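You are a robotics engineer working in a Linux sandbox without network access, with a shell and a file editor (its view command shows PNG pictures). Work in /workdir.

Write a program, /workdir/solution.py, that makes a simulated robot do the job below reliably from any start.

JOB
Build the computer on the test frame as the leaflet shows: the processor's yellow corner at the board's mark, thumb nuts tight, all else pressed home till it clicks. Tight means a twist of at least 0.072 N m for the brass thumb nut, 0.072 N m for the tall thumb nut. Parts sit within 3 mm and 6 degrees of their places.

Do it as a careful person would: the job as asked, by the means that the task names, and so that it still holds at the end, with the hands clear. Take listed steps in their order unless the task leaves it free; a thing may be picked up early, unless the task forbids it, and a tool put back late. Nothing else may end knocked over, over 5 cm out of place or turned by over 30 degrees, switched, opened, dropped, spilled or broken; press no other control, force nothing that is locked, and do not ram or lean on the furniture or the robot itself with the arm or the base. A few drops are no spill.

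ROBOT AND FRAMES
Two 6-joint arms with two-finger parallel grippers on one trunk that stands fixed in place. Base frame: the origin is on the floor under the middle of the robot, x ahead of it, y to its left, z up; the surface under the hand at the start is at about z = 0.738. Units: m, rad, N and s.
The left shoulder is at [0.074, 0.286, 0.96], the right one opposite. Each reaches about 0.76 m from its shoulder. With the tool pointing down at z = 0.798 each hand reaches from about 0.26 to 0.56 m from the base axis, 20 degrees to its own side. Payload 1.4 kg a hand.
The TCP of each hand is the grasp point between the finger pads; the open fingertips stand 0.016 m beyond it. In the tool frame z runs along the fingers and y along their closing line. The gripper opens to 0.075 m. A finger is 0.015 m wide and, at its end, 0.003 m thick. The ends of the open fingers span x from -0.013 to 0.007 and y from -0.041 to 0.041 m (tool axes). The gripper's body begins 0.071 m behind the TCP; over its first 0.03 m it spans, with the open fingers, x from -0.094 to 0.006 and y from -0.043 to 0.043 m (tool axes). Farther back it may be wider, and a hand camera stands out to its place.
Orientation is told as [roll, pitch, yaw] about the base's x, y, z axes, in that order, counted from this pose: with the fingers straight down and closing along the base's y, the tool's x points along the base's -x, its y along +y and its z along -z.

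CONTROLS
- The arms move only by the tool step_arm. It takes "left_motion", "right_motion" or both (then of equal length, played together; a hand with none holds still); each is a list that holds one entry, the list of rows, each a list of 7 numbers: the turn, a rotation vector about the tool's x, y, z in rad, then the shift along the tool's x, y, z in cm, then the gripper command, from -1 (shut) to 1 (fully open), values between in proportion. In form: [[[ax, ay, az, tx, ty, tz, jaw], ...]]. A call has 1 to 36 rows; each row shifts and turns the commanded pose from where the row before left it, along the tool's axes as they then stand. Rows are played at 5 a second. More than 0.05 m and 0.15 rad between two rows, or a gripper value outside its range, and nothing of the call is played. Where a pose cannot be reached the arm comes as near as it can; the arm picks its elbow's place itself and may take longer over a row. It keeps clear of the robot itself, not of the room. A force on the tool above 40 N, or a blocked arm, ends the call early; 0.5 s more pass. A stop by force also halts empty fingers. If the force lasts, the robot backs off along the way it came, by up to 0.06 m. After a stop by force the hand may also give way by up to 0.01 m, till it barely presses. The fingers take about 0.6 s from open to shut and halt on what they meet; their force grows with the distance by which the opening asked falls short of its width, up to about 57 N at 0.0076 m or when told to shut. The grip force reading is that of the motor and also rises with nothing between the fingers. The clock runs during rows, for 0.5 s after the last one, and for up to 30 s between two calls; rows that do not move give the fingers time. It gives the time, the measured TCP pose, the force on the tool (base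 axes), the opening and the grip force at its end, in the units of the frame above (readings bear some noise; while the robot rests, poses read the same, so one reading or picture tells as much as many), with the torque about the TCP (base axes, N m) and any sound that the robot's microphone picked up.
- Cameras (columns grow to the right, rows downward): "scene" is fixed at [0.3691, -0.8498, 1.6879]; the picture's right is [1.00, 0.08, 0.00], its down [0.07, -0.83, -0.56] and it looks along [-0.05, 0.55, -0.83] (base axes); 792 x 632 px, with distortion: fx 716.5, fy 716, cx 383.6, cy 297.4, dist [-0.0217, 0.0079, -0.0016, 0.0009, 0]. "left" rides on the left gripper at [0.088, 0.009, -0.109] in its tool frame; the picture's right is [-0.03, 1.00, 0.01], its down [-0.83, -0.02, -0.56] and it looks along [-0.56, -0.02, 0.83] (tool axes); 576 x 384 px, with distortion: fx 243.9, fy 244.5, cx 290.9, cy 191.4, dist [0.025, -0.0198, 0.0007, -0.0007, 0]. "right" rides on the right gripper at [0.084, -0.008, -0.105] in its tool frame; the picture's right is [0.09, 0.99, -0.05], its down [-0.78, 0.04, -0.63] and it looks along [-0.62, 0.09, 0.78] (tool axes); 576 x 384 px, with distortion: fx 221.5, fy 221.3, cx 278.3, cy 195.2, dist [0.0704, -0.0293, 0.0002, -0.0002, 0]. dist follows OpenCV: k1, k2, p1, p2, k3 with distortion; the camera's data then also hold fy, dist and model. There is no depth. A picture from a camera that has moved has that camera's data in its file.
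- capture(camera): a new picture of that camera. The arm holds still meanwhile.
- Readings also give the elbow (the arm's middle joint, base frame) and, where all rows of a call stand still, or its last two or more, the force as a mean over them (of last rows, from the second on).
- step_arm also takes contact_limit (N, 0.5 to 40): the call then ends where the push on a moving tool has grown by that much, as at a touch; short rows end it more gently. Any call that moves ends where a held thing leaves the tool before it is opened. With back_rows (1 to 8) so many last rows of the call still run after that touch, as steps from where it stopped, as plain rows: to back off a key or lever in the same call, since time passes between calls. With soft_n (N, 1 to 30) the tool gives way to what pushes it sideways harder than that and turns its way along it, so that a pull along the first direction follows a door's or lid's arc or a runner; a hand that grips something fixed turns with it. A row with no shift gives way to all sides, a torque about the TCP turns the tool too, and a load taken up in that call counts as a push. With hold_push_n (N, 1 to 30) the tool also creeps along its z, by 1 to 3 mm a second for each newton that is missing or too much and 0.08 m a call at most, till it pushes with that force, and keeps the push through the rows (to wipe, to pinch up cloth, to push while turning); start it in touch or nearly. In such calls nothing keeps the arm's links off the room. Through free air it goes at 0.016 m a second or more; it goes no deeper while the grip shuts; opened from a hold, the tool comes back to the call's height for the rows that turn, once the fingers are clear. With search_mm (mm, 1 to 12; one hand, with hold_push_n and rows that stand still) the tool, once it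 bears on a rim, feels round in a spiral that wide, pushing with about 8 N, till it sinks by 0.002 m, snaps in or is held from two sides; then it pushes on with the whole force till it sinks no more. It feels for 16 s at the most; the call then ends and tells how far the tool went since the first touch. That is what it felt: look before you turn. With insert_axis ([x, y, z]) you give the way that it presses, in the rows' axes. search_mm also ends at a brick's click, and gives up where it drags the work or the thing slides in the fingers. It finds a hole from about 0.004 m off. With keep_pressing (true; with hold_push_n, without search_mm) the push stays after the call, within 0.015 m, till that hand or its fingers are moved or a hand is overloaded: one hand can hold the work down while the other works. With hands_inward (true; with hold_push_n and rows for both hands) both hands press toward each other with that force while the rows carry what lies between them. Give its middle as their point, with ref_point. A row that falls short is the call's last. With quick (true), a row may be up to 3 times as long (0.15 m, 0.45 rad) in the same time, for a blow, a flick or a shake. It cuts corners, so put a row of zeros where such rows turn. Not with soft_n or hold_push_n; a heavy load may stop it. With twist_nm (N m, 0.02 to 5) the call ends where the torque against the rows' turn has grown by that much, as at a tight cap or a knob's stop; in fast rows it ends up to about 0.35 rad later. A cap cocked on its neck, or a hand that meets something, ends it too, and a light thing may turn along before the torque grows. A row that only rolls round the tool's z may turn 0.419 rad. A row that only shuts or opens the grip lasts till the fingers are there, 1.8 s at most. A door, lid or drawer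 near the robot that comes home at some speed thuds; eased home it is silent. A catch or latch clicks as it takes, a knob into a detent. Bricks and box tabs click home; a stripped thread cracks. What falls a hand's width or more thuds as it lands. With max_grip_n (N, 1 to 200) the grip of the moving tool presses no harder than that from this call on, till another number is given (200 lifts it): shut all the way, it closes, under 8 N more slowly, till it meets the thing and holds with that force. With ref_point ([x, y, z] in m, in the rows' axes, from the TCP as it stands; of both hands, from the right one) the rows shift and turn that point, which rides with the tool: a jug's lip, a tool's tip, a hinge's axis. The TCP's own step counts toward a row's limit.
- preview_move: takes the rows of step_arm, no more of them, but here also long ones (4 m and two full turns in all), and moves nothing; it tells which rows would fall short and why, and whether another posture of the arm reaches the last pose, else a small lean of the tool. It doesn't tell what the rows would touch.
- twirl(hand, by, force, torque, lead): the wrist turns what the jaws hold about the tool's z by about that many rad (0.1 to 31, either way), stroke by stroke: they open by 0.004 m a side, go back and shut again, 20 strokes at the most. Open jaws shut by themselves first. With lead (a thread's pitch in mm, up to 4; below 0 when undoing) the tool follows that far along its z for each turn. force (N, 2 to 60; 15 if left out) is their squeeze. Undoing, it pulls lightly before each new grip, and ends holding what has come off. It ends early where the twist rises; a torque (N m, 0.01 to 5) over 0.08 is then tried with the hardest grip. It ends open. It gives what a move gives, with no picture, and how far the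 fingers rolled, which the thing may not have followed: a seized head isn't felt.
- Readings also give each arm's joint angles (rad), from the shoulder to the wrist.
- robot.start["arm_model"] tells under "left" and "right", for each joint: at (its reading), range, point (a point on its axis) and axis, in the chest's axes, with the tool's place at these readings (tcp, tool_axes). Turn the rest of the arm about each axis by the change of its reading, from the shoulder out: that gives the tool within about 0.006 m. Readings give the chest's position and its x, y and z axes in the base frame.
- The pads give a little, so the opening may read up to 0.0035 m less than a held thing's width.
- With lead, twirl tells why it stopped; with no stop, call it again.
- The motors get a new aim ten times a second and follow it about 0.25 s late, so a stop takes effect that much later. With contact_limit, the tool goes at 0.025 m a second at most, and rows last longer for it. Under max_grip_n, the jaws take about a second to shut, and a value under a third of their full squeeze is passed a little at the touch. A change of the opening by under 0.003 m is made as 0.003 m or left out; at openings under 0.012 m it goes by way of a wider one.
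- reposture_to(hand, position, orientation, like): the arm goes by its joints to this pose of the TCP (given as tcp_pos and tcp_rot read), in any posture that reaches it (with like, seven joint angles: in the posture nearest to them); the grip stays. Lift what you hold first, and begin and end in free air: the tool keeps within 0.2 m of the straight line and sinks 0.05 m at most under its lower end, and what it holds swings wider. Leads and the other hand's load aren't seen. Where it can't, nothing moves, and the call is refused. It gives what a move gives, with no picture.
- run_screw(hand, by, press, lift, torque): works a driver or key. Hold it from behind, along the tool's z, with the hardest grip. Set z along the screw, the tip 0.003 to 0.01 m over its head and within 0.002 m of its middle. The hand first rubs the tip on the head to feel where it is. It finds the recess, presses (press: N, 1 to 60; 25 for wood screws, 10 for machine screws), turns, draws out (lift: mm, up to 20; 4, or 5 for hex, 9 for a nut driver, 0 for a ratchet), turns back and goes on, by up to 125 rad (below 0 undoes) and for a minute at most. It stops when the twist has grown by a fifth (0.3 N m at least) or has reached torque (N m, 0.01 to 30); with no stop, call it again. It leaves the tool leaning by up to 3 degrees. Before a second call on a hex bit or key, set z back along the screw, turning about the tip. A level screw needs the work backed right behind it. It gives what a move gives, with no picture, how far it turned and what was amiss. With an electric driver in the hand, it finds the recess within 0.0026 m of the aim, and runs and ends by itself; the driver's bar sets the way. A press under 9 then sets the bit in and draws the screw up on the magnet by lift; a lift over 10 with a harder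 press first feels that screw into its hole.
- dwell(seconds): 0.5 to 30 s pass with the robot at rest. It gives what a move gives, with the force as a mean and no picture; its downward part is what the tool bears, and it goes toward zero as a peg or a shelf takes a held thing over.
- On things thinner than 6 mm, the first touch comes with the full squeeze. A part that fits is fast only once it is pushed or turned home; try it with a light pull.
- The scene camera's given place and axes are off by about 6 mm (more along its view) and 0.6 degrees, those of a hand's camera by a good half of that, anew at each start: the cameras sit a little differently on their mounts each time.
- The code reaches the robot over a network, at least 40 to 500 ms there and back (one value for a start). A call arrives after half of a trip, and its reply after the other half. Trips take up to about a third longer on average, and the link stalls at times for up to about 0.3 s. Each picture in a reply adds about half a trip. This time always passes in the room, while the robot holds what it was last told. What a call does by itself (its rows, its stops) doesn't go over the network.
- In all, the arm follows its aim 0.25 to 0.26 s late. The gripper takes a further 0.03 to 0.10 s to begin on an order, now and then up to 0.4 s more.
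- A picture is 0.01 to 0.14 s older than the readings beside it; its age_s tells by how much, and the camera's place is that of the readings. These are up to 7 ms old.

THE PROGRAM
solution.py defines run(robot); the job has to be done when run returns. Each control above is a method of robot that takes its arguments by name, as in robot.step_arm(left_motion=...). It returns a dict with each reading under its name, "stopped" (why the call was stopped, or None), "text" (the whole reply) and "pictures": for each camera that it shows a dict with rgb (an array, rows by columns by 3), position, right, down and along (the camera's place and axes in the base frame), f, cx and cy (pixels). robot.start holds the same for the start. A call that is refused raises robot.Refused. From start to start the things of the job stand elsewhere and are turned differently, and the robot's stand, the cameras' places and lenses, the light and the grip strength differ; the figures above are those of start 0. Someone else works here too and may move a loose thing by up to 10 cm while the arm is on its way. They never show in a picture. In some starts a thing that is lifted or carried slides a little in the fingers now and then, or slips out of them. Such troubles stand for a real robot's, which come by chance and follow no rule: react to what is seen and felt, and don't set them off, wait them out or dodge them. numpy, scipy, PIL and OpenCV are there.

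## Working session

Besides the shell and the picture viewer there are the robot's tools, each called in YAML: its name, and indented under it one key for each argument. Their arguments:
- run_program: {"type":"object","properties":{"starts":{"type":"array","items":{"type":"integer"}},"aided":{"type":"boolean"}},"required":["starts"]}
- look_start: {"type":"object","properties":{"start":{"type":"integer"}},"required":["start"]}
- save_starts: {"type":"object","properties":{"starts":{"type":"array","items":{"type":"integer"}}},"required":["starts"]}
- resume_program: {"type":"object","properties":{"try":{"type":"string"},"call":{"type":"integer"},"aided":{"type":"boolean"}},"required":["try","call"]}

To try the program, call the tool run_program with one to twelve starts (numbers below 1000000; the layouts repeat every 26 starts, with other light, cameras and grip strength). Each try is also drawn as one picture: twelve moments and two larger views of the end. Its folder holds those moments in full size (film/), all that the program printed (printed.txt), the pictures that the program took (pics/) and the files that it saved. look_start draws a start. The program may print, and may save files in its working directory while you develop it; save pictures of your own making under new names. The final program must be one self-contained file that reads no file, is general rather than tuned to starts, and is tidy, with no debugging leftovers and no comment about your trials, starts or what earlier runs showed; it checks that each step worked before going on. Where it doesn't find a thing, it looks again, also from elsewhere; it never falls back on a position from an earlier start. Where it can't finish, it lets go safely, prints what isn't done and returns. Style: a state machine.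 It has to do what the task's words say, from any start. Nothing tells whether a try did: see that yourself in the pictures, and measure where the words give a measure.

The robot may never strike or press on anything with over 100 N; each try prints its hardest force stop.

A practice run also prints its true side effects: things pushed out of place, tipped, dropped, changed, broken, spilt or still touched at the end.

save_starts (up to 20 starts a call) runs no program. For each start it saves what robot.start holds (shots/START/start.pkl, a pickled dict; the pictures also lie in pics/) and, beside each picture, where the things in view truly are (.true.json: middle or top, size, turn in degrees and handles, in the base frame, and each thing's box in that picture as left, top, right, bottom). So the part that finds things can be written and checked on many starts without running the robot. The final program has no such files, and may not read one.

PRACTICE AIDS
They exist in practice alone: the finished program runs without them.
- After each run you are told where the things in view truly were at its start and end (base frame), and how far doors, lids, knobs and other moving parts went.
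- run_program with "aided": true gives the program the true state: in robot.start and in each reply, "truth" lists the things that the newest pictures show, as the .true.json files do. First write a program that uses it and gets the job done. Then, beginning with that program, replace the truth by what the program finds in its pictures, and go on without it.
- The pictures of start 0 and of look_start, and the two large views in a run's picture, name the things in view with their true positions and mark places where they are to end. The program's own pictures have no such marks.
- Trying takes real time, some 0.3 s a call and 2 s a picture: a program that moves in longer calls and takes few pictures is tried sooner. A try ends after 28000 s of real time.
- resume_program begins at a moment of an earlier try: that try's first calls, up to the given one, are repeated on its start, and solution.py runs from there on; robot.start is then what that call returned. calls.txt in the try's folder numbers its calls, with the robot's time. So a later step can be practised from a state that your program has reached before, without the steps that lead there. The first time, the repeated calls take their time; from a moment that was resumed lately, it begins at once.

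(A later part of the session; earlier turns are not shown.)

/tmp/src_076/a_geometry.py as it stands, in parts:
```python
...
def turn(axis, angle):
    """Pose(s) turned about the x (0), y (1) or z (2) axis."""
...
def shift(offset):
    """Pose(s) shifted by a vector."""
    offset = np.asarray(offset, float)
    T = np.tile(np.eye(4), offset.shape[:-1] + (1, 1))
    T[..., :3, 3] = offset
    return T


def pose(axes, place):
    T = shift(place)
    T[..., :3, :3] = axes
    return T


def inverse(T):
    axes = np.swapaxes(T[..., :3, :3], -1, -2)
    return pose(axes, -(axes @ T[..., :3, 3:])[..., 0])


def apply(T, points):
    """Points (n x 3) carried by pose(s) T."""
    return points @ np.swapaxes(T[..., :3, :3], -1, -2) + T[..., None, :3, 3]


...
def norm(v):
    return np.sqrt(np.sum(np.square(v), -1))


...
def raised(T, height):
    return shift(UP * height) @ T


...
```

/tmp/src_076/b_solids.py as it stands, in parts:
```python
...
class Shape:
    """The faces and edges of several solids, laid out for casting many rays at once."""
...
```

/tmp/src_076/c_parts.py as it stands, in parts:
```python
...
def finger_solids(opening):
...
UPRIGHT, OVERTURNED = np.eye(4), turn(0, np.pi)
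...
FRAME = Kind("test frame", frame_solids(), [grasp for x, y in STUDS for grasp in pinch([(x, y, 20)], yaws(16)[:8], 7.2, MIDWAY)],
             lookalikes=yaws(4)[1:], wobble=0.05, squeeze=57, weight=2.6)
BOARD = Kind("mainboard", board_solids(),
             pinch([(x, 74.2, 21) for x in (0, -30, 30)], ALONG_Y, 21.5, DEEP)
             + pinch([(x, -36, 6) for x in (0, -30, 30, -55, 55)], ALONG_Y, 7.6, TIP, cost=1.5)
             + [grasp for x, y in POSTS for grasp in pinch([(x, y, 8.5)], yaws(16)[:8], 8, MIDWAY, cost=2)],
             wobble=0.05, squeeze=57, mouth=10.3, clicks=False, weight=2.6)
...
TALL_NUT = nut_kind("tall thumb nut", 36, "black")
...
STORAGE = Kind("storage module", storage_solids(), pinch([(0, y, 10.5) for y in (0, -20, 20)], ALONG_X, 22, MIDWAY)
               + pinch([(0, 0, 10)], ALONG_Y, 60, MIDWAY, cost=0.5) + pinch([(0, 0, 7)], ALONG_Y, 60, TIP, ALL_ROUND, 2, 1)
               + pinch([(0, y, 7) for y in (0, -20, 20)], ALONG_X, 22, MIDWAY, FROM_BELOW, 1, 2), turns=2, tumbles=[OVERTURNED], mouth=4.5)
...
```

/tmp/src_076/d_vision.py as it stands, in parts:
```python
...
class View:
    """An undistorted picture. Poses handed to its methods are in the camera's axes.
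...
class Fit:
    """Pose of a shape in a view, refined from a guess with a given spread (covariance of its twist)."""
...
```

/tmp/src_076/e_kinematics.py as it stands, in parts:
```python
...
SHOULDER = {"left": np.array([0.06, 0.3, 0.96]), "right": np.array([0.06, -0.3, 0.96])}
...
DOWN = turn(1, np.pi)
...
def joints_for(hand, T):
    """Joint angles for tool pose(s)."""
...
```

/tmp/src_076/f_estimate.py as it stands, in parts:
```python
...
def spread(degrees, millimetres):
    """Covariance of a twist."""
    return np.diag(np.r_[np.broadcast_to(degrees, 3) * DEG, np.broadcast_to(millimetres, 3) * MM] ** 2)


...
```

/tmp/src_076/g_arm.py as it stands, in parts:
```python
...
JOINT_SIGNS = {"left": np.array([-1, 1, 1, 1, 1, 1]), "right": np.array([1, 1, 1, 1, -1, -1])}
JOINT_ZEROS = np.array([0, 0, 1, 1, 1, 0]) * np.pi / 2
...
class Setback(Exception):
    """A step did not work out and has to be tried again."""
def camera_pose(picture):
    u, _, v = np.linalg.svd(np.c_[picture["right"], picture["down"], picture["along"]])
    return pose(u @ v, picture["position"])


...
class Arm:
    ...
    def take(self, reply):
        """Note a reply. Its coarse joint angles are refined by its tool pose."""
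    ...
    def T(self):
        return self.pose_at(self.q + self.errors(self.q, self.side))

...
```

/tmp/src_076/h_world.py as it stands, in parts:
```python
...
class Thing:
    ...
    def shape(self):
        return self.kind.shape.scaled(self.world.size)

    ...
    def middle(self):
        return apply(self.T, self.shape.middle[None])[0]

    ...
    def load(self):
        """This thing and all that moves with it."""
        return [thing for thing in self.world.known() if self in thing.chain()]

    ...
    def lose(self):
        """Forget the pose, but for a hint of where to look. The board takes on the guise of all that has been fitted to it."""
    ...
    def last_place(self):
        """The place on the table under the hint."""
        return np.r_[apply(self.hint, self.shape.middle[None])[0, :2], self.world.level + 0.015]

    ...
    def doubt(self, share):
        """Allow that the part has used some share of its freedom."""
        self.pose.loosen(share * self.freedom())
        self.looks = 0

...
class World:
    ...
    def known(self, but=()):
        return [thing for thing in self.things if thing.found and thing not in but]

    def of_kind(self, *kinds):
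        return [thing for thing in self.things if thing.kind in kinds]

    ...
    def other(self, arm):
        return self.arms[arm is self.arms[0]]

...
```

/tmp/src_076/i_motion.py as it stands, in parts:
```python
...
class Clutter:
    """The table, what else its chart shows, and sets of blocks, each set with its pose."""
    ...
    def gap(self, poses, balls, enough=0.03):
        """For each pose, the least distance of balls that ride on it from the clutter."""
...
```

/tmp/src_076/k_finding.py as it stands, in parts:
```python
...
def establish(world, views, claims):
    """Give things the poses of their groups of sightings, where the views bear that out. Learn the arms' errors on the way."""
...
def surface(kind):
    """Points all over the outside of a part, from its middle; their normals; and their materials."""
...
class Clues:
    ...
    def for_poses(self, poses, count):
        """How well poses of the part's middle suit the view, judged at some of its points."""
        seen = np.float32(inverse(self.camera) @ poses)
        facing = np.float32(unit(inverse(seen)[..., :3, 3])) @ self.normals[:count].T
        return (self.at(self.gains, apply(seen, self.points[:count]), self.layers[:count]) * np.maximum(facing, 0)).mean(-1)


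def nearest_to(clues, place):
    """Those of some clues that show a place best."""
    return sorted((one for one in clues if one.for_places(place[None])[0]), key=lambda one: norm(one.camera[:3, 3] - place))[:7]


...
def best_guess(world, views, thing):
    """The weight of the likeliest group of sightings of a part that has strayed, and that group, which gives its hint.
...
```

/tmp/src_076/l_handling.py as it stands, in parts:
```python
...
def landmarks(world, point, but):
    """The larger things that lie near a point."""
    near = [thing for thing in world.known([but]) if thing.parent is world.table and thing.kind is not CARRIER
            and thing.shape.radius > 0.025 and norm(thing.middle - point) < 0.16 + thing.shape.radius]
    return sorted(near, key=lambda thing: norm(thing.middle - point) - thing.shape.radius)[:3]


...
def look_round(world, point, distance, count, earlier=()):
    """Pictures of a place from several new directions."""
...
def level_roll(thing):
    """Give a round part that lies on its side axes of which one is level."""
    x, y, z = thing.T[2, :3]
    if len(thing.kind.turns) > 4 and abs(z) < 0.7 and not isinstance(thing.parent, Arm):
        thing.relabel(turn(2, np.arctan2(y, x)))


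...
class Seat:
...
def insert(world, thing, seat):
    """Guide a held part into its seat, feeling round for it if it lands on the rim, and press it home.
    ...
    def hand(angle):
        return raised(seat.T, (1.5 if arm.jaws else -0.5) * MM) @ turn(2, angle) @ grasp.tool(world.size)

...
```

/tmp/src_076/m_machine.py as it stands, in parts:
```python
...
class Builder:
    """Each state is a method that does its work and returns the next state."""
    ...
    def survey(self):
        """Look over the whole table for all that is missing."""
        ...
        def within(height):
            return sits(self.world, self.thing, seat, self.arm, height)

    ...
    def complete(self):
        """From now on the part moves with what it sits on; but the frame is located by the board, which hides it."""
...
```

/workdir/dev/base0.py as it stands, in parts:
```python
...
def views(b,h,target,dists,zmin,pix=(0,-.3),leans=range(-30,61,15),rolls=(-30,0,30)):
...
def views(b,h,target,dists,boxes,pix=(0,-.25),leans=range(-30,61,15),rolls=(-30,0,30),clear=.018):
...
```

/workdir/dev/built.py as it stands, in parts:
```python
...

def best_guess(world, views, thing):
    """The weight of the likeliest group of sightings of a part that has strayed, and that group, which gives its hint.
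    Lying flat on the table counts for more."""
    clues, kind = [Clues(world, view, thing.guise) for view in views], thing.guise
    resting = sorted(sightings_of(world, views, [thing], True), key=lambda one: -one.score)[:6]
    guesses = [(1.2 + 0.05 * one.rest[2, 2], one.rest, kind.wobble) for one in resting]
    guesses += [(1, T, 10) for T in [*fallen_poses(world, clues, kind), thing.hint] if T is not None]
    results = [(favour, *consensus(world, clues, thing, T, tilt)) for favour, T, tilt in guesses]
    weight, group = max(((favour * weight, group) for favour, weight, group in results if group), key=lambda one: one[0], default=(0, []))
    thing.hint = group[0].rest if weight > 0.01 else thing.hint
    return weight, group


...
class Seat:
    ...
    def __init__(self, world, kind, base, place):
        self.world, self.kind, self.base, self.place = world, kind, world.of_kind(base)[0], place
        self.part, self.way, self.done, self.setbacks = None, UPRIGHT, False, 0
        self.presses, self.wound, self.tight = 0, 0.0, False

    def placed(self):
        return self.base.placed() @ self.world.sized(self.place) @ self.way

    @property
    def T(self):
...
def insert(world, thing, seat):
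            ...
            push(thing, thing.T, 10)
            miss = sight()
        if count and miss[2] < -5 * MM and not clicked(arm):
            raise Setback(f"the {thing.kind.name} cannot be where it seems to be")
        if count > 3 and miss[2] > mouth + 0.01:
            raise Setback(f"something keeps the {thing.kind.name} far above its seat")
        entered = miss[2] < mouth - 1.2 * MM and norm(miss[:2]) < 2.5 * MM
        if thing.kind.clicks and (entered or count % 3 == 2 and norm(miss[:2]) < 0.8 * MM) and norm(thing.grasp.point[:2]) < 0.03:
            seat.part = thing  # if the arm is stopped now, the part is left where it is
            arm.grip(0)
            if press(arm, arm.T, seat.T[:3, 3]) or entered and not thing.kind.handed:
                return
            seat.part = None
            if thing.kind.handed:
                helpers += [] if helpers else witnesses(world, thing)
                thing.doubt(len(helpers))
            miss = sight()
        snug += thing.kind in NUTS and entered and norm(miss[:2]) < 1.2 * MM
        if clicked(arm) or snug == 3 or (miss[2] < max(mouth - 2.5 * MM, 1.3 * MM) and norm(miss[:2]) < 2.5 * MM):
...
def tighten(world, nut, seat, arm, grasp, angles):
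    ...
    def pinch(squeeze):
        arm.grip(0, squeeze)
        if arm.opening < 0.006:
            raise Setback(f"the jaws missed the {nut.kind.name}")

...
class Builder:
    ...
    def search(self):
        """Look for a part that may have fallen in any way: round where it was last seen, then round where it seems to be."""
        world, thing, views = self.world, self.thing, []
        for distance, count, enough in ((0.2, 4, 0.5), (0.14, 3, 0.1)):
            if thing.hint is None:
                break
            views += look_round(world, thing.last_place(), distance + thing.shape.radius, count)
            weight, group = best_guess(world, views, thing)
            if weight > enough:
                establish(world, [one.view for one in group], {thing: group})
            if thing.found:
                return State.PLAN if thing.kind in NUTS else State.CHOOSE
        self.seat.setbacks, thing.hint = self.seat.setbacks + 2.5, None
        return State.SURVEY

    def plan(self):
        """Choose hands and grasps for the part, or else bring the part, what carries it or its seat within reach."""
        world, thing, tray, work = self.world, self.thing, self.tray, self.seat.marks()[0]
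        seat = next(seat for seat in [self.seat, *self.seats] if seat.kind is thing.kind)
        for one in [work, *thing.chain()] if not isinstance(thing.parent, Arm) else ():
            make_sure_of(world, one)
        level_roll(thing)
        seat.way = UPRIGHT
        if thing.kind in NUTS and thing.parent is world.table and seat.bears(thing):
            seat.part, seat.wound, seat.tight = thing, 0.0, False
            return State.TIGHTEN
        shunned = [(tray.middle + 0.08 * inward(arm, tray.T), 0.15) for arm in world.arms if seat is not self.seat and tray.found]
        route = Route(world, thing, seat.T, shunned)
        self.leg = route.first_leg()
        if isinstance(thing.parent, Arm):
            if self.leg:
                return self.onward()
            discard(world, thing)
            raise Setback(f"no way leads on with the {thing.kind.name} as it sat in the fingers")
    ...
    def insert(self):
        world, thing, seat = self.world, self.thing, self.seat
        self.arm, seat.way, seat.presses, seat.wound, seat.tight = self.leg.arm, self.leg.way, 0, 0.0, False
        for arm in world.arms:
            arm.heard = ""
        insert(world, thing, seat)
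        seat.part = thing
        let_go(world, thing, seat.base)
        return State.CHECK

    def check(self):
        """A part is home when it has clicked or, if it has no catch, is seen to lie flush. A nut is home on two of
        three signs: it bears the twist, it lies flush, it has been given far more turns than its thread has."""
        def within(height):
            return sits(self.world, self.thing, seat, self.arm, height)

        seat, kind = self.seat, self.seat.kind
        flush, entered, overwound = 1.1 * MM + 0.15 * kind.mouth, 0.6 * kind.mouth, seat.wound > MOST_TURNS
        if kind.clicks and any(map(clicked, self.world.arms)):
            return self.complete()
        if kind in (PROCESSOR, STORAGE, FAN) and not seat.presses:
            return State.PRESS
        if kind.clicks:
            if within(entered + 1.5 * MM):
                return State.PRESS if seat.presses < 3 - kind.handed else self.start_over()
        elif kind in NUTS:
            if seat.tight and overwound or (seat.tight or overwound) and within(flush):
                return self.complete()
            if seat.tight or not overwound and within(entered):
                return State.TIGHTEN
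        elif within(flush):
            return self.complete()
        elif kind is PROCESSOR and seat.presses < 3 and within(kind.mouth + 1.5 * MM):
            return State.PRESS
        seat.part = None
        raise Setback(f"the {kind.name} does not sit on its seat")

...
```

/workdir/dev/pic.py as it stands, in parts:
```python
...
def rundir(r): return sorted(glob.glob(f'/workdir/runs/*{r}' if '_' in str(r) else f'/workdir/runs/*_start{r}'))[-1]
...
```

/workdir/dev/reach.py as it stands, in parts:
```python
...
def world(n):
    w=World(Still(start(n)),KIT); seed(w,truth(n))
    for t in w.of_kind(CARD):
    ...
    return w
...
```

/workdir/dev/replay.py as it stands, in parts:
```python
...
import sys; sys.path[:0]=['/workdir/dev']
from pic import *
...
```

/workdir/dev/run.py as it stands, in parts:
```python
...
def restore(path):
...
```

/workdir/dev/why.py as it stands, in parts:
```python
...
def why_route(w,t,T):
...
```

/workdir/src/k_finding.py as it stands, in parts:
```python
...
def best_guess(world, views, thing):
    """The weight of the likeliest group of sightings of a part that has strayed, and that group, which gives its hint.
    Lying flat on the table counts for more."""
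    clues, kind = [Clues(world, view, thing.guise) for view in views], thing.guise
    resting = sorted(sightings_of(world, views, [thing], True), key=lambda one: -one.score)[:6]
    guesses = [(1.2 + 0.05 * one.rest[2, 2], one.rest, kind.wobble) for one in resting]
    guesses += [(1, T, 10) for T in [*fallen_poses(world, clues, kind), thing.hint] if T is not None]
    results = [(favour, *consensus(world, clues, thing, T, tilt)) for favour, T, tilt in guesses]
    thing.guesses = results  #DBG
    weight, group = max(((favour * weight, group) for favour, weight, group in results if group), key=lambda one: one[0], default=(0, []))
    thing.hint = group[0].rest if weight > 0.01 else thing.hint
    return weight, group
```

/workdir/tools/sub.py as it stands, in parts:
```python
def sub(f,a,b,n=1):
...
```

```bash
cd /workdir && sed -n 1,110p src/g_arm.py; cat runs/077_start575/pics/$(ls runs/077_start575/pics | grep json | tail -1); grep -n "TALL_NUT =" -A8 src/c_parts.py; grep -n "PALETTE" -A22 src/b_solids.py | head -40; cat src/f_estimate.py | sed -n 1,200p | grep -n "def \|class "
```

```text
# ---------------------------------------------------------------------------------------------
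# One arm: where it truly is, and how to move it against its friction
# ---------------------------------------------------------------------------------------------

FULL_OPENING = 0.075
ROW_SHIFT, ROW_TURN, ROWS_PER_CALL = 0.045, 0.135, 36
JOINT_SIGNS = {"left": np.array([-1, 1, 1, 1, 1, 1]), "right": np.array([1, 1, 1, 1, -1, -1])}
JOINT_ZEROS = np.array([0, 0, 1, 1, 1, 0]) * np.pi / 2
BIAS_LIMITS = np.array([4, 16, 18, 20, 15, 8]) * 1e-3
JOINT_LEAD, TOOL_LEAD = 0.45, 0.62  # rad by which a command may lead before the robot takes the arm for blocked
POSE_NOISE = (1.3, 0.16)  # of the tool's turn (rad) and place (m), for each radian of noise in the joint angles
TRIM_PLACE, TRIM_LIMIT = np.array([0.34, 0, -0.14]), 8 * DEG
GREY_PATCH = np.array([(6, y, z) for y in range(-30, 31, 2) for z in range(-85, -74, 2)]) * MM


class Setback(Exception):
    """A step did not work out and has to be tried again."""


def camera_pose(picture):
    u, _, v = np.linalg.svd(np.c_[picture["right"], picture["down"], picture["along"]])
    return pose(u @ v, picture["position"])


def trim_share(turns):
    """The share of its turns of the joints that the trim brings about."""
    return TRIM_LIMIT / np.maximum(abs(turns).max(-1, keepdims=True), TRIM_LIMIT)


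class Arm:
    """q holds the angles that the motors read. All poses passed in or out are true ones.

    The joints are off by offsets, sag and lash. The trim, a shift and tilt of the whole arm, makes up for that at one place
    before the shoulder. It acts through the joints, and so falls short where the arm is stretched out."""

    UNFORESEEN = np.array([1.6, 0.7, 0.8, 1.1, 1.0, 0.8]) * 1e-3

    def __init__(self, robot, hand, belief):
        self.robot, self.hand, self.trim_axes = robot, hand, shift(SHOULDER[hand] + TRIM_PLACE)
        self.trim = Unknown(belief, [0, -0.016, 0, 0, 0, 0], [0.005, 0.007, 0.012, 0.04, 0.04, 0.04])
        self.mount = UnknownPose(belief, np.eye(4), spread(0.4, 4.0))
        self.offsets = Unknown(belief, np.zeros(6), [0.015, 0.01, 0.01, 0.045, 0.035, 0.04])
        self.sag = Unknown(belief, np.array([0, 0.7, 0.8, 4.2, 7, 0]) * 1e-3, np.array([0, 0.3, 0.4, 1.5, 2.5, 0]) * 1e-3)
        self.lash = Unknown(belief, np.array([2.6, 1.0, 0.2, 0.3, 1.1, 0.7]) * 1e-3, 0.5e-3)
        self.unforeseen = Unknown(belief, np.zeros(6), self.UNFORESEEN)
        self.side, self.bias, self.effort, self.band_gain = np.zeros(6), np.zeros(6), np.zeros(6), np.ones(6)
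        self.q, self.heard, self.jaws, self.squeeze = None, "", FULL_OPENING, 200
        self.weight, self.load_middle, self.calls, self.synced, self.balked = 0.0, np.zeros(3), 0, 0, []
        trimmed = self.placed_at(self.angles(self.trim_axes @ DOWN))
        belief.update(trimmed.T[:3, :3] @ trimmed.J[3:], (self.trim_axes - trimmed.T)[:3, 3], np.eye(3) / (2.5 * MM) ** 2)
        self.take(robot.start)
        self.command, self.stopped = self.read_pose(), False
        picture = self.capture()
        self.mount.T = inverse(self.command) @ camera_pose(picture)
        view = View(picture, 1, None)
        grey = view.rgb[view.cells(view.project(apply(inverse(self.mount.T), GREY_PATCH)))].mean(0)
        self.tint = (grey / grey.mean()) ** 0.9
        self.woods = [View(picture, self.tint, None).wood]

    def read_pose(self):
        axes = Rotation.from_euler("xyz", self.reply[self.hand + "_tcp_rot"]).as_matrix()
        return pose(axes, self.reply[self.hand + "_tcp_pos"]) @ DOWN

    def take(self, reply):
        """Note a reply. Its coarse joint angles are refined by its tool pose."""
        self.reply, self.opening = reply, reply[self.hand + "_opening"]
        self.heard += reply["text"]
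        q = (np.delete(reply[self.hand + "_joint angles"], 2) - JOINT_ZEROS) * JOINT_SIGNS[self.hand]
        J, miss = jacobian(self.hand, q), to_twist(inverse(tool_pose(self.hand, q)) @ self.read_pose())
        q = q + J.T @ np.linalg.solve(J @ J.T + np.diag(np.repeat(POSE_NOISE, 3) ** 2), miss)
        if self.q is not None:
            moved = q - self.q
            self.side = np.clip(self.side + moved / 0.004, -1, 1)
            self.fade(np.exp(-abs(moved) / np.array([0.02, 0.15, 0.15, 0.15, 0.15, 0.15]) - 0.05))
        self.q = q

    def fade(self, kept):
        """Keep only these shares of the errors that belong to one posture."""
        self.unforeseen.value *= kept
        self.unforeseen.derive(kept[:, None] * self.unforeseen.J)
        self.unforeseen.loosen(np.diag((1 - kept ** 2) * self.UNFORESEEN ** 2))

    def capture(self):
        reply = self.robot.capture(camera=self.hand)
        self.heard += reply["text"]
        return reply["pictures"][self.hand]

    def trim_rates(self, q):
        """The turns of the joints that stand for each unit of the trim."""
        return np.linalg.solve(jacobian(self.hand, q), adjoint(inverse(self.pose_at(q)) @ self.trim_axes))

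    def errors(self, q, side):
        """True angles less read ones."""
        load, turns = gravity_torques(self.hand, q) - self.effort, self.trim_rates(q) @ self.trim.value
        return self.offsets.value + self.sag.value * load - self.lash.value * side + self.unforeseen.value + trim_share(turns) * turns

    def placed_at(self, q):
        true, rates = q + self.errors(q, self.side), self.trim_rates(q)
        turns = rates @ self.trim.value
        most, share = abs(turns).argmax(), trim_share(turns)
        rates = share * (rates - np.outer(turns, rates[most]) / turns[most] * (share < 1))
        J = (self.offsets.J + (gravity_torques(self.hand, q) - self.effort)[:, None] * self.sag.J
             - self.side[:, None] * self.lash.J + self.unforeseen.J + rates @ self.trim.J)
        return Placed(self.pose_at(true), jacobian(self.hand, true) @ J)

    def placed(self):
        return self.placed_at(self.q)

{"position": [0.4562, 0.0543, 0.8284], "right": [-0.2013, 0.9734, 0.1091], "down": [0.288, -0.0476, 0.9564], "along": [0.9362, 0.224, -0.2708], "f": 228.8, "cx": 290.7, "cy": 186.9, "fy": 229.1, "dist": [0.0499, 0.0005, 0.0002, 0.0006, 0], "model": "radial", "age_s": 0.04}202:TALL_NUT = nut_kind("tall thumb nut", 36, "black")
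203-PROCESSOR = Kind("processor", processor_solids(), pinch([(x, 0, 1.4) for x in (0, -8, 8)], ALONG_Y, 40, VERY_TIP)
204-                 + pinch([(0, y, 1.4) for y in (0, -8, 8)], ALONG_X, 40, VERY_TIP)
205-                 + pinch([(0, 0, 2.4)], ALONG_X + ALONG_Y, 40, VERY_TIP, cost=1.5)
206-                 + pinch([(0, 0, 0.2)], ALONG_X + ALONG_Y, 40, TIP, FROM_BELOW, 1, 2),
207-                 lookalikes=yaws(4)[1:], tumbles=[OVERTURNED], perch=11.2, squeeze=15, mouth=2.6, clicks=False)
208-STORAGE = Kind("storage module", storage_solids(), pinch([(0, y, 10.5) for y in (0, -20, 20)], ALONG_X, 22, MIDWAY)
209-               + pinch([(0, 0, 10)], ALONG_Y, 60, MIDWAY, cost=0.5) + pinch([(0, 0, 7)], ALONG_Y, 60, TIP, ALL_ROUND, 2, 1)
210-               + pinch([(0, y, 7) for y in (0, -20, 20)], ALONG_X, 22, MIDWAY, FROM_BELOW, 1, 2), turns=2, tumbles=[OVERTURNED], mouth=4.5)
8:PALETTE = {
9-    "table": (0.00, 0.11, -0.33, 0.30, 0.035, 0.05),
10-    "green": (-0.72, -0.70, -0.36, 0.30, 0.28, 0.13),
11-    "black": (-1.20, 0.00, 0.00, 0.40, 0.08, 0.12),
12-    "slate": (-0.65, -0.05, 0.06, 0.28, 0.07, 0.10),
13-    "white": (0.15, 0.01, -0.01, 0.30, 0.06, 0.09),
14-    "grey": (-0.15, 0.00, 0.04, 0.30, 0.07, 0.09),
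15-    "steel": (-0.10, -0.01, 0.00, 0.42, 0.08, 0.12),
16-    "fins": (-0.40, 0.00, 0.00, 0.42, 0.08, 0.12),
17-    "mirror": (-0.45, -0.10, -0.20, 0.55, 0.35, 0.20),
18-    "yellow": (-0.15, 0.25, -1.08, 0.32, 0.09, 0.28),
19-    "gold": (-0.35, 0.22, -0.95, 0.40, 0.10, 0.28),
20-    "orange": (-0.25, 0.62, -0.62, 0.35, 0.12, 0.22),
21-    "blades": (-0.85, 0.52, -0.45, 0.60, 0.22, 0.30),
22-    "brass": (-0.50, 0.26, -1.05, 0.50, 0.10, 0.33),
23-    "copper": (-0.60, 0.55, -0.47, 0.50, 0.16, 0.20),
24-    "red": (-0.70, 0.84, -0.08, 0.35, 0.20, 0.15),
25-    "blue": (-0.55, -0.40, 0.45, 0.30, 0.20, 0.17),
26-    "shade": (-0.65, 0.08, -0.17, 0.45, 0.10, 0.18),
27-    "finger": (-1.00, 0.03, -0.05, 0.40, 0.08, 0.12),
28-}
29:MATERIAL = {name: k for k, name in enumerate(PALETTE)}
30-
31-
32-class Solid:
33-    """Convex body between two rings of corners (mm)."""
34-
35-    def __init__(self, lower, upper, material, smooth=False):
36-        self.corners = np.vstack([lower, upper]) * MM
37-        self.material, self.smooth = material, smooth
38-
39-    def moved(self, T):
40-        return Solid(*np.split(apply(T, self.corners) / MM, 2), self.material, self.smooth)
41-
42-    def faces(self):
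43-        n = len(self.corners) // 2
44-        sides = [[k, (k + 1) % n, n + (k + 1) % n, n + k] for k in range(n)]
45-        return sides + [list(range(n)), list(range(n, 2 * n))]
46-
47-    def edges(self):
7:def spread(degrees, millimetres):
12:def play(T, axes, degrees, millimetres):
18:class Placed:
21:    def __init__(self, T, J):
24:    def __matmul__(self, other):
29:    def inverse(self):
33:class Unknown:
36:    def __init__(self, belief, value, sigma):
44:    def correct(self, change):
47:    def loosen(self, covariance):
50:    def derive(self, J):
57:class UnknownPose(Unknown):
58:    def __init__(self, belief, T, covariance):
63:    def correct(self, change):
66:    def placed(self):
69:    def assign(self, placed, covariance):
75:class Belief:
78:    def __init__(self):
82:    def certain(self, T):
85:    def covariance(self, J):
88:    def surprise(self, J, miss, information):
92:    def update(self, J, miss, information):
98:    def correct(self, change):
102:    def adjust(self, measure):
116:def blunted(information, covariance):
```

save_starts:
  starts: [575]

```text
shots/575: start.pkl, pics/000_scene.true.json, pics/000_right.true.json, pics/000_left.true.json
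```

```bash
cd /workdir && cat > dev/rebuild.py <<'E'
"""rebuilds the world of the unaided try 077_start575 from its pictures"""
import sys; sys.path[:0]=['/workdir/dev']
from why import *
RUN='077_start575'
start=pickle.load(open('/workdir/shots/575/start.pkl','rb'))
caps=[int(l.split()[0]) for l in open(rundir(RUN)+'/calls.txt') if 'capture' in l]
def tcp(h): return pose(Rotation.from_euler('xyz',start[h+'_tcp_rot']).as_matrix(),start[h+'_tcp_pos'])@DOWN
MOUNT={h:inverse(tcp(h))@camera_pose(start['pictures'][h]) for h in ('left','right')}
class Fake:
    Refused=Setback; start=start
    def capture(s,camera): return {'text':'','pictures':start['pictures']}
def view_at(w,n,op=None):
    p=pic(RUN,n); h=p['hand']; arm=w.arms[h=='right']; T=camera_pose(p)@inverse(MOUNT[h]); q=joints_for(h,T); T=T@DOWN
    if op is None:
        v=View(p,arm.tint,np.median(arm.woods,0)); M=inverse(arm.mount.T)
        op=max(np.arange(0,.05,.002),key=lambda o:Fit(v,Shape(finger_solids(o)),M,spread(.2,.3),[],(3,2)).quality)
    arm.take({'text':'',h+'_opening':op,h+'_joint angles':np.insert(q*JOINT_SIGNS[h]+JOINT_ZEROS,2,0),h+'_tcp_pos':T[:3,3],h+'_tcp_rot':Rotation.from_matrix(T[:3,:3]).as_euler('xyz')})
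    o=w.other(arm); o.q=joints_for(o.hand,shift(SHOULDER[o.hand])@turn(2,np.sign(SHOULDER[o.hand][1]))@shift((0.22,0,0.03))@DOWN)
    arm.capture=lambda:p; v=real_look(w,arm); del arm.capture; v.n=n; return v
if __name__=='__main__':
    b=Builder(Fake()); w=b.world; print(caps[:45])
    near=[n for n in caps[2:40] if abs(pic(RUN,n)['position'][2]-1.06)<.09]; print(near,[round(pic(RUN,n)['position'][2],2) for n in caps[2:40]])
    core.look_over_table=lambda w,s:[view_at(w,n,.06) for n in caps[2:32]]
    core.look_round=lambda *a:[view_at(w,n,.06) for n in caps[32:35]]
    b.survey()
    for t in w.known(): print(t.kind.name,(t.middle*1e3).round())
    for a in w.arms: a.robot=None
    Pk(open('/tmp/w575a.pkl','wb')).dump((b,None))
E
time python dev/rebuild.py
```

```text
[1, 2, 5, 7, 9, 11, 13, 15, 17, 19, 21, 23, 25, 27, 29, 31, 33, 36, 38, 40, 42, 44, 46, 48, 50, 52, 55, 57, 59, 61, 63, 65, 67, 69, 71, 74, 76, 78, 85, 92, 94, 96, 99, 101, 103]
[5, 7, 9, 11, 13, 15, 17, 19, 21, 23, 25, 27, 29, 31, 33, 36, 38, 40, 42, 44, 46, 48, 50, 52, 55, 57, 59, 61, 63, 65, 92] [1.07, 1.07, 1.05, 1.06, 1.05, 1.04, 1.04, 1.06, 1.06, 1.06, 1.06, 1.06, 1.03, 1.05, 1.07, 1.07, 1.07, 1.04, 1.05, 1.06, 1.04, 1.03, 1.06, 1.05, 1.06, 1.06, 1.06, 1.04, 1.05, 1.07, 0.9, 0.9, 0.92, 0.83, 0.8, 0.79, 0.79, 0.98]
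test frame [501.  44. 754.]
mainboard [641. 385. 751.]
fan guard [ 409. -463.  741.]
network card [ 357. -259.  740.]
cooling fan [ 510. -392.  744.]
storage module [ 433. -187.  743.]
heat sink [ 764. -360.  753.]
slotted stand [ 563. -198.  743.]
memory module [ 567. -198.  755.]
memory module [ 599. -203.  755.]
boot stick [ 541. -217.  760.]
processor [ 352. -167.  749.]
chip carrier [ 352. -167.  742.]
brass thumb nut [458. 272. 743.]
brass thumb nut [356. 152. 743.]
brass thumb nut [449. 343. 743.]
brass thumb nut [318. 167. 743.]
tall thumb nut [ 365. -342.  743.]
tall thumb nut [ 554. -312.  743.]
real	1m21.049s
user	1m19.416s
sys	0m1.551s
```

```bash
cd /workdir && cat > /tmp/t2.py <<'E'
import sys; sys.path[:0]=['/workdir/dev']
from rebuild import *
b=restore('/tmp/w575a.pkl')[0]; w=b.world
for s in b.seats[:8]:
    t=next(t for t in w.of_kind(s.kind) if all(o.part is not t for o in b.seats)); s.part=t; b.seat,b.thing=s,t; b.complete()
board=w.of_kind(BOARD)[0]; frame=w.of_kind(FRAME)[0]; nut=max(w.of_kind(TALL_NUT),key=lambda t:t.middle[0]); nut.lose()
board.doubt(4); ops={}
for n in [n for n in caps if 1256<=n<=1297 or 1517<=n<=1545]:
    v=view_at(w,n); ops[n]=v.arm.opening; r=real_track(w,v,board); print(n,v.arm.hand[0],'%.0f'%(v.arm.opening*1e3),r,'q%.0f s%.0f'%(w.last[0].quality*100,w.last[1]),end=' | '); real_track(w,v,frame)
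b.ops=ops; print(board.middle,[s.T[:3,3] for s in b.seats[8:10]])
Pk(open('/tmp/w575b.pkl','wb')).dump((b,None))
E
time python /tmp/t2.py; cat > /tmp/t3.py <<'E'
import sys; sys.path[:0]=['/workdir/dev']
from rebuild import *
b=restore('/tmp/w575b.pkl')[0]; w=b.world
board=w.of_kind(BOARD)[0]; nut=next(t for t in w.of_kind(TALL_NUT) if not t.parent); st=w.of_kind(STORAGE)[0]
seat=min(b.seats[8:10],key=lambda s:norm(s.T[:3,3]-st.middle)); nut.hint=seat.T; views=[]
for ns in ((1529,1531,1533,1537),(1539,1541,1545)):
    for n in ns:
        views.append(view_at(w,n,b.ops[n]))
        for t in landmarks(w,seat.T[:3,3],None): real_track(w,views[-1],t)
    weight,group=best_guess(w,views,nut); print('weight',weight)
    for f,x,g in sorted(nut.guesses,key=lambda g:-g[0]*g[1])[:7]:
        if g: print('  %.2f %.2f'%(f,x),(g[0].place*1e3).round(),g[0].rest[:3,2].round(2),' '.join('%d:q%.0f,c%.0f,l%.0f'%(o.view.n%100,o.fit.quality*100,o.colour*100,o.fit.length) for o in g))
E
time python /tmp/t3.py
```

```text
1256 l 20 True q60 s2 | 1258 l 22 True q64 s19 | 1261 l 20 True q65 s7 | 1265 l 22 True q64 s18 | 1272 l 0 True q58 s20 | 1273 l 0 True q58 s4 | 1275 l 0 True q64 s5 | 1277 l 22 True q69 s9 | 1280 l 22 True q67 s5 | 1282 l 22 True q65 s3 | 1288 l 0 True q57 s8 | 1289 l 0 True q58 s2 | 1291 l 0 True q62 s2 | 1293 l 22 True q69 s4 | 1295 l 22 True q67 s1 | 1297 l 22 True q64 s2 | 1517 l 0 True q56 s3 | 1518 l 0 True q57 s2 | 1520 l 0 True q62 s3 | 1522 l 0 True q69 s3 | 1527 l 0 True q58 s6 | 1529 l 0 True q58 s2 | 1531 l 0 True q64 s7 | 1533 l 0 True q68 s6 | 1537 r 22 True q64 s8 | 1539 r 22 True q61 s7 | 1541 r 22 True q70 s8 | 1545 l 0 True q66 s6 | [0.4998 0.0474 0.7758] [array([0.5392, 0.0191, 0.7757]), array([0.4605, 0.0512, 0.7757])]
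weight 0.11947971165019564
  1.00 0.12 [440.  28. 768.] [-0.49 -0.87 -0.  ] 31:q47,c45,l76 29:q51,c40,l69 33:q45,c33,l68 37:q49,c24,l100
  1.00 0.11 [483.  15. 785.] [ 0.88 -0.23 -0.41] 31:q60,c40,l24 37:q45,c35,l32
  1.00 0.11 [441.  29. 767.] [-0.48 -0.88  0.02] 29:q54,c40,l64 31:q40,c44,l114 33:q41,c31,l57 37:q47,c24,l99
  1.00 0.06 [495.  12. 787.] [ 0.87 -0.3  -0.38] 37:q55,c42,l47
  1.20 0.04 [ 604. -140.  742.] [ 0.19  0.98 -0.01] 31:q57,c40,l50 33:q43,c13,l80 29:q40,c10,l15
  1.00 0.05 [441.  28. 764.] [-0.53 -0.83  0.19] 29:q56,c40,l51 31:q38,c42,l121 37:q46,c23,l101 33:q44,c23,l51
  1.00 0.04 [484.  15. 783.] [-0.9   0.32  0.29] 31:q51,c40,l12 37:q36,c26,l10
weight 0.15622783002527924
  1.00 0.16 [441.  29. 767.] [-0.51 -0.86  0.05] 41:q51,c47,l117 29:q45,c40,l67 31:q40,c45,l112 33:q47,c33,l64 45:q36,c41,l104 37:q46,c24,l99 39:q34,c19,l105
  1.00 0.14 [441.  28. 768.] [-0.5  -0.87  0.02] 41:q50,c45,l121 29:q46,c42,l65 31:q40,c44,l111 45:q37,c44,l102 33:q46,c26,l54 37:q46,c24,l102 39:q33,c17,l106
  1.00 0.12 [441.  29. 770.] [-0.5  -0.86  0.05] 41:q48,c46,l148 29:q51,c40,l63 45:q36,c44,l100 31:q36,c44,l115 33:q48,c30,l56 37:q47,c21,l100 39:q30,c11,l108
  1.00 0.12 [483.  13. 790.] [-0.82  0.5  -0.27] 39:q61,c40,l29 41:q49,c39,l33 37:q50,c40,l28
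  1.00 0.12 [483.  15. 788.] [-0.9   0.43 -0.09] 37:q54,c40,l27 41:q48,c40,l19 39:q47,c28,l15 31:q35,c24,l9
  1.00 0.11 [483.  14. 789.] [ 0.9  -0.23 -0.38] 41:q54,c40,l64 31:q55,c40,l19 37:q48,c34,l26 39:q0,c0,l0
  1.20 0.09 [ 565. -193.  742.] [-0.22 -0.98 -0.01] 31:q60,c40,l54 33:q53,c40,l23 45:q0,c0,l0
real	0m13.645s
user	0m13.528s
sys	0m0.108s

real	0m25.636s
user	0m25.544s
sys	0m0.084s
```

```bash
cd /workdir && cp -r src /tmp/src_077 && cat tools/sub.py && python - <<'E'
import sys; sys.path[:0]=['tools']
from sub import sub
sub('k','''def best_guess(world, views, thing):
    """The weight of the likeliest group of sightings of a part that has strayed, and that group, which gives its hint.
    Lying flat on the table counts for more."""
''','''def buried(world, kind, T):
    """The share of a part that would lie within other things at a pose."""
    points = apply(T, (0.7 * surface(kind)[0] + kind.shape.middle) * world.size)
    others = Clutter(-np.inf, [(thing.T, thing.shape.blocks) for thing in world.known()])
    return (others.gap(shift(points), np.zeros((1, 4))) < 0).mean()


def best_guess(world, views, thing):
    """The weight of the likeliest group of sightings of a part that has strayed, and that group, which gives its hint.
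    Lying flat on the table counts for more, and lying within other things for less."""
''')
sub('k','''    thing.guesses = results  #DBG
    weight, group = max(((favour * weight, group) for favour, weight, group in results if group), key=lambda one: one[0], default=(0, []))
''','''    thing.guesses = results  #DBG
    weight, group = max(((favour * weight * np.interp(buried(world, kind, group[0].rest), (0.2, 0.5), (1, 0.3)), group)
                         for favour, weight, group in results if group), key=lambda one: one[0], default=(0, []))
''')
E
sed -i "s/print('  %.2f %.2f'%(f,x),/print('  %.2f %.2f bur %.2f clue %.2f'%(f,x,buried(w,nut.kind,g[0].rest),sum(c.for_poses((g[0].rest@shift(nut.shape.middle))[None],400)[0] for c in clues)),/; s/    weight,group=best_guess/    clues=[Clues(w,v,nut.kind) for v in views]; weight,group=best_guess/; s/\[:7\]/[:12]/; s/ for o in g))/ for o in g[:2]))/" /tmp/t3.py; cat >> /tmp/t3.py <<'E'
establish(w,[o.view for o in group],{nut:group}); print('found',nut.found,nut.middle,nut.T[:3,2])
level_roll(nut); why_route(w,nut,seat.T)
Pk(open('/tmp/w575c.pkl','wb')).dump((b,None))
E
python /tmp/t3.py
```

```text
def sub(f,a,b,n=1):
    f=f if '/' in f else __import__('glob').glob(f'/workdir/src/{f}_*.py')[0]
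    s=open(f).read(); assert a in s,(f,a); open(f,'w').write(s.replace(a,b,n))
weight 0.11947971165019564
  1.00 0.12 bur 0.00 clue 0.70 [440.  28. 768.] [-0.49 -0.87 -0.  ] 31:q47,c45,l76 29:q51,c40,l69
  1.00 0.11 bur 0.90 clue 0.12 [483.  15. 785.] [ 0.88 -0.23 -0.41] 31:q60,c40,l24 37:q45,c35,l32
  1.00 0.11 bur 0.04 clue 0.68 [441.  29. 767.] [-0.48 -0.88  0.02] 29:q54,c40,l64 31:q40,c44,l114
  1.00 0.06 bur 1.00 clue -0.07 [495.  12. 787.] [ 0.87 -0.3  -0.38] 37:q55,c42,l47
  1.20 0.04 bur 0.36 clue -0.75 [ 604. -140.  742.] [ 0.19  0.98 -0.01] 31:q57,c40,l50 33:q43,c13,l80
  1.00 0.05 bur 0.21 clue 0.65 [441.  28. 764.] [-0.53 -0.83  0.19] 29:q56,c40,l51 31:q38,c42,l121
  1.00 0.04 bur 0.89 clue 0.16 [484.  15. 783.] [-0.9   0.32  0.29] 31:q51,c40,l12 37:q36,c26,l10
  1.00 0.03 bur 0.16 clue 0.63 [444.  29. 762.] [-0.63 -0.72  0.29] 29:q55,c46,l58 37:q53,c40,l43
  1.00 0.01 bur 0.10 clue 0.69 [442.  30. 767.] [ 0.57  0.76 -0.32] 29:q44,c39,l58 31:q35,c45,l109
  1.00 0.01 bur 0.46 clue 0.05 [516.  60. 789.] [-0.65  0.66  0.37] 33:q45,c42,l24 29:q21,c0,l37
  1.00 0.00 bur 0.12 clue 0.70 [440.  27. 765.] [ 0.49  0.86 -0.17] 29:q44,c36,l58 33:q43,c31,l51
weight 0.15622783002527924
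  1.00 0.16 bur 0.00 clue 1.37 [441.  29. 767.] [-0.51 -0.86  0.05] 41:q51,c47,l117 29:q45,c40,l67
  1.00 0.14 bur 0.00 clue 1.38 [441.  28. 768.] [-0.5  -0.87  0.02] 41:q50,c45,l121 29:q46,c42,l65
  1.00 0.12 bur 0.00 clue 1.27 [441.  29. 770.] [-0.5  -0.86  0.05] 41:q48,c46,l148 29:q51,c40,l63
  1.00 0.12 bur 0.65 clue 0.36 [483.  13. 790.] [-0.82  0.5  -0.27] 39:q61,c40,l29 41:q49,c39,l33
  1.00 0.12 bur 0.94 clue 0.54 [483.  15. 788.] [-0.9   0.43 -0.09] 37:q54,c40,l27 41:q48,c40,l19
  1.00 0.11 bur 0.82 clue 0.08 [483.  14. 789.] [ 0.9  -0.23 -0.38] 41:q54,c40,l64 31:q55,c40,l19
  1.20 0.09 bur 0.54 clue -0.76 [ 565. -193.  742.] [-0.22 -0.98 -0.01] 31:q60,c40,l54 33:q53,c40,l23
  1.00 0.09 bur 0.83 clue 0.60 [481.  15. 788.] [-0.94  0.34  0.04] 31:q51,c40,l27 41:q54,c40,l14
  1.00 0.06 bur 0.00 clue 1.32 [441.  29. 768.] [-0.5  -0.86  0.07] 41:q48,c45,l119 29:q51,c40,l68
  1.20 0.03 bur 0.45 clue -0.87 [ 605. -141.  742.] [ 0.2   0.98 -0.03] 31:q53,c40,l25 45:q48,c24,l48
  1.00 0.01 bur 0.09 clue 1.38 [440.  28. 767.] [ 0.5   0.82 -0.27] 29:q48,c51,l25 31:q36,c45,l106
  1.00 0.01 bur 0.10 clue 1.20 [440.  29. 768.] [ 0.49  0.83 -0.28] 29:q42,c50,l63 31:q35,c45,l105
found True [0.4411 0.0289 0.7682] [-0.5197 -0.8526  0.0547]
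taking [2.7873 5.6003] ending [0.198 0.419] by reach [0.0007 0.2706] places 286 r 0.47124643394028354 leg 7.6 L-85[0,0,30]_L-45[0,0,30]=~7
L 0 [ 0.   0.  30.5] 0.0128 0.0 take inf chart 30 [('heat sink', 1.3)]
L 0 [ 0.   0.  30.5] 0.0128 0.0 take inf chart 30 [('heat sink', 1.3)]
L -10 [ 0.   0.  30.5] 0.0128 0.0 take inf chart 30 [('heat sink', 0.9)]
L -10 [ 0.   0.  30.5] 0.0128 0.0 take inf chart 30 [('heat sink', 0.9)]
L -10 [ 0.   0.  30.5] 0.0128 0.0 take inf chart 30 [('heat sink', 1.4)]
L -10 [ 0.   0.  30.5] 0.0128 0.0 take inf chart 30 [('heat sink', 1.4)]
```

```bash
cd /workdir && python - <<'E'
import sys; sys.path[:0]=['tools']
from sub import sub
sub('k','''    Lying flat on the table counts for more, and lying within other things for less."""
''','''    Lying flat on the table counts for more, and lying within other things for less."""
    def weighed(favour, weight, group):
        T = group[0].rest
        colours = sum(one.for_poses(T[None] @ shift(thing.shape.middle), 400)[0] for one in nearest_to(clues, group[0].place))
        return (favour * weight + 0.04 * np.clip(colours, -1, 1)) * np.interp(buried(world, kind, T), (0.2, 0.5), (1, 0.3)), group

''')
sub('k','''    weight, group = max(((favour * weight * np.interp(buried(world, kind, group[0].rest), (0.2, 0.5), (1, 0.3)), group)
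                         for favour, weight, group in results if group), key=lambda one: one[0], default=(0, []))
''','''    weight, group = max((weighed(*result) for result in results if result[2]), key=lambda one: one[0], default=(0, []))
''')
sub('m','''        """Look for a part that may have fallen in any way: round where it was last seen, then round where it seems to be."""
        world, thing, views = self.world, self.thing, []
        for distance, count, enough in ((0.2, 4, 0.5), (0.14, 3, 0.1)):
            if thing.hint is None:
                break
            views += look_round(world, thing.last_place(), distance + thing.shape.radius, count)
''','''        """Look for a part that may have fallen in any way: round where it was last seen, then round where it seems to be.
        Faint signs count only at a place that has been looked at closely."""
        world, thing, views = self.world, self.thing, []
        for distance, count, enough in ((0.2, 4, 0.5), (0.14, 3, 0.1), (0.14, 3, 0.1)):
            if thing.hint is None:
                break
            place = thing.last_place()
            views += look_round(world, place, distance + thing.shape.radius, count, views[4:])
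''')
sub('m','''            if weight > enough:
''','''            if weight > 0.5 or weight > enough and norm(thing.last_place() - place) < 0.07:
''')
sub('l','''        self.part, self.way, self.done, self.setbacks = None, UPRIGHT, False, 0
        self.presses, self.wound, self.tight = 0, 0.0, False
''','''        self.part, self.way, self.done, self.setbacks = None, UPRIGHT, False, 0
        self.begin()

    def begin(self):
        """Start the count anew of what is done to the part on this seat."""
        self.presses, self.misses, self.wound, self.tight = 0, 0, 0.0, False
''')
sub('l','''        if arm.opening < 0.006:
            raise Setback(f"the jaws missed''','''        seat.misses = seat.misses + 1 if arm.opening < 0.006 else 0
        if seat.misses:
            raise Setback(f"the jaws missed''')
sub('m','''            seat.part, seat.wound, seat.tight = thing, 0.0, False
''','''            seat.part = thing
            seat.begin()
''')
sub('m','''        self.arm, seat.way, seat.presses, seat.wound, seat.tight = self.leg.arm, self.leg.way, 0, 0.0, False
''','''        self.arm, seat.way = self.leg.arm, self.leg.way
        seat.begin()
''')
sub('m','''            if seat.tight or not overwound and within(entered):
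''','''            if seat.misses < 2 and (seat.tight or not overwound and within(entered)):
''')
E
cat > /tmp/t4.py <<'E'
import sys; sys.path[:0]=['/workdir/dev']
from why import *
import glob
for r in ('552','549'):
  for k in (1,-1):
    n=sorted(int(f.split('ck')[-1][:-4]) for f in glob.glob(rundir(r)+'/ck*.pkl'))[k]; w=ck(r,n).world; out=[]
    Ts={t:t.T for t in w.known()}
    for t,T in Ts.items():
        w.known=lambda but=(),t=t:[o for o in Ts if o is not t]
        out.append('%s %.2f/%.2f'%(t.kind.name[:6],buried(w,t.kind,T),buried(w,t.kind,raised(T,-.002))))
    print(r,n,', '.join(out))
E
python /tmp/t4.py; python /tmp/t3.py | grep "weight\|found\|taking"
```

```text
552 71 test f 0.00/0.00, mainbo 0.00/0.00, fan gu 0.00/0.00, networ 0.00/0.00, coolin 0.00/0.00, storag 0.00/0.00, heat s 0.00/0.00, slotte 0.01/0.01, memory 0.10/0.18, memory 0.08/0.17, boot s 0.07/0.11, proces 0.00/0.73, chip c 0.00/0.00, brass  0.00/0.00, brass  0.00/0.00, brass  0.00/0.00, brass  0.00/0.00, tall t 0.00/0.00, tall t 0.00/0.00
552 1660 test f 0.00/0.00, mainbo 0.10/0.03, fan gu 0.22/0.68, networ 0.00/0.04, coolin 0.00/0.46, storag 0.09/0.11, heat s 0.00/0.00, slotte 0.00/0.00, memory 0.07/0.15, memory 0.07/0.15, boot s 0.10/0.13, proces 0.00/0.73, chip c 0.00/0.00, brass  0.02/0.02, brass  0.01/0.01, brass  0.01/0.01, brass  0.02/0.02, tall t 0.01/0.01, tall t 0.01/0.01
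549 71 test f 0.00/0.00, mainbo 0.00/0.00, fan gu 0.00/0.00, networ 0.00/0.00, coolin 0.00/0.00, storag 0.00/0.00, heat s 0.00/0.00, slotte 0.01/0.01, memory 0.10/0.20, memory 0.12/0.20, proces 0.00/0.73, chip c 0.00/0.00, brass  0.00/0.00, brass  0.00/0.00, brass  0.00/0.00, brass  0.00/0.00, tall t 0.00/0.00, tall t 0.00/0.00
549 1886 test f 0.00/0.00, mainbo 0.09/0.02, fan gu 0.22/0.67, networ 0.00/0.02, coolin 0.00/0.47, storag 0.09/0.11, heat s 0.00/0.00, slotte 0.00/0.00, memory 0.07/0.15, memory 0.07/0.15, boot s 0.10/0.13, proces 0.00/0.73, chip c 0.00/0.00, brass  0.01/0.01, brass  0.01/0.01, brass  0.01/0.01, brass  0.02/0.02, tall t 0.01/0.01, tall t 0.01/0.01
weight 0.14751048341232828
weight 0.19622782913120956
found True [0.4411 0.0289 0.7682] [-0.5197 -0.8526  0.0547]
taking [2.7873 5.6003] ending [0.198 0.419] by reach [0.0007 0.2706] places 286 r 0.47124643394028354 leg 7.6 L-85[0,0,30]_L-45[0,0,30]=~7
```

```bash
cd /workdir && for s in 571 578 581; do echo $s; tail -n 520 runs/077_start$s/calls.txt | awk '{c=substr($4,1,1); if(c=="c") printf "%s ",$1}'; echo; done
```

```text
571
1789 1791 1793 1795 1800 1804 1806 1808 1811 1812 1814 1816 1820 1824 1832 1833 1837 1839 1840 1842 1844 1846 1848 1853 1854 1859 1860 1863 1865 1868 1883 1885 1888 1890 1892 1897 1899 1901 1903 1905 1907 1909 1918 1919 1923 1932 1935 1938 1940 1949 1951 1953 1955 1957 1959 1963 1968 1973 1982 1984 1986 1989 1990 1992 1994 1996 1998 2010 2011 2014 2016 2018 2019 2021 2023 2025 2030 2045 2052 2054 2056 2058 2062 2071 2073 2076 2078 2079 2081 2083 2086 2088 2103 2104 2107 2109 2111 2112 2114 2116 2119 2121 2132 2133 2136 2139 2141 2142 2144 2150 2151 2155 2157 2159 2160 2162 2164 2166 2171 2180 2181 2184 2187 2190 2193 2198 2199 2202 2203 2206 2207 2210 2211 2226 2229 2233 2238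 2240 2242 2250 2254 2256 2259 2264 2266 2268 2271 2273 2275 2277 2282 2283 2286 2288 2291 
578
1102 1104 1108 1112 1114 1116 1118 1128 1137 1146 1155 1165 1174 1183 1193 1208 1211 1214 1216 1223 1225 1227 1229 1233 1246 1248 1250 1253 1255 1257 1259 1262 1277 1281 1293 1295 1297 1304 1305 1307 1309 1311 1313 1321 1323 1325 1327 1330 1331 1333 1335 1337 1339 1342 1343 1345 1347 1349 1351 1360 1361 1366 1367 1370 1372 1375 1379 1381 1384 1389 1396 1409 1414 1418 1425 1426 1428 1430 1432 1437 1438 1441 1443 1447 1460 1463 1465 1468 1470 1472 1474 1477 1481 1486 1487 1505 1507 1509 1512 1514 1516 1518 1523 1524 1527 1530 1532 1533 1535 1539 1540 1543 1546 1548 1549 1551 1555 1556 1559 1562 1564 1565 1567 1572 1573 1576 1579 1581 1582 1584 1586 1588 1591 1596 1597 1601 1603 1606 
581
1751 1752 1755 1756 1759 1760 1763 1764 1767 1768 1781 1786 1804 1806 1810 1813 1814 1816 1818 1820 1824 1831 1834 1839 1842 1845 1847 1849 1852 1855 1857 1862 1865 1868 1871 1873 1877 1879 1884 1887 1889 1891 1893 1896 1898 1900 1902 1904 1908 1912 1913 1915 1917 1919 1921 1924 1925 1927 1929 1931 1933 1938 1939 1943 1945 1946 1948 1950 1952 1954 1962 1963 1966 1968 1969 1972 1974 1977 1979 1988 1989 1994 1995 1998 2000 2003 2007 2009 2028 2031 2033 2037 2038 2040 2042 2044 2048 2050 2051 2053 2055 2058 2060 2066 2067 2071 2072 2076 2078 2081 2085 2087 2092 2097 2104 2117 2121 2124 2130 2132 2134 2137 2140 2144 2158 2160 2162 2166 2168 2172 2181 2184 2189 2191 2196 2198 2200 2203 2205 2210 2213 2220 2221 2225 2229 2232 2245 2247 2249 2252 2264 
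```

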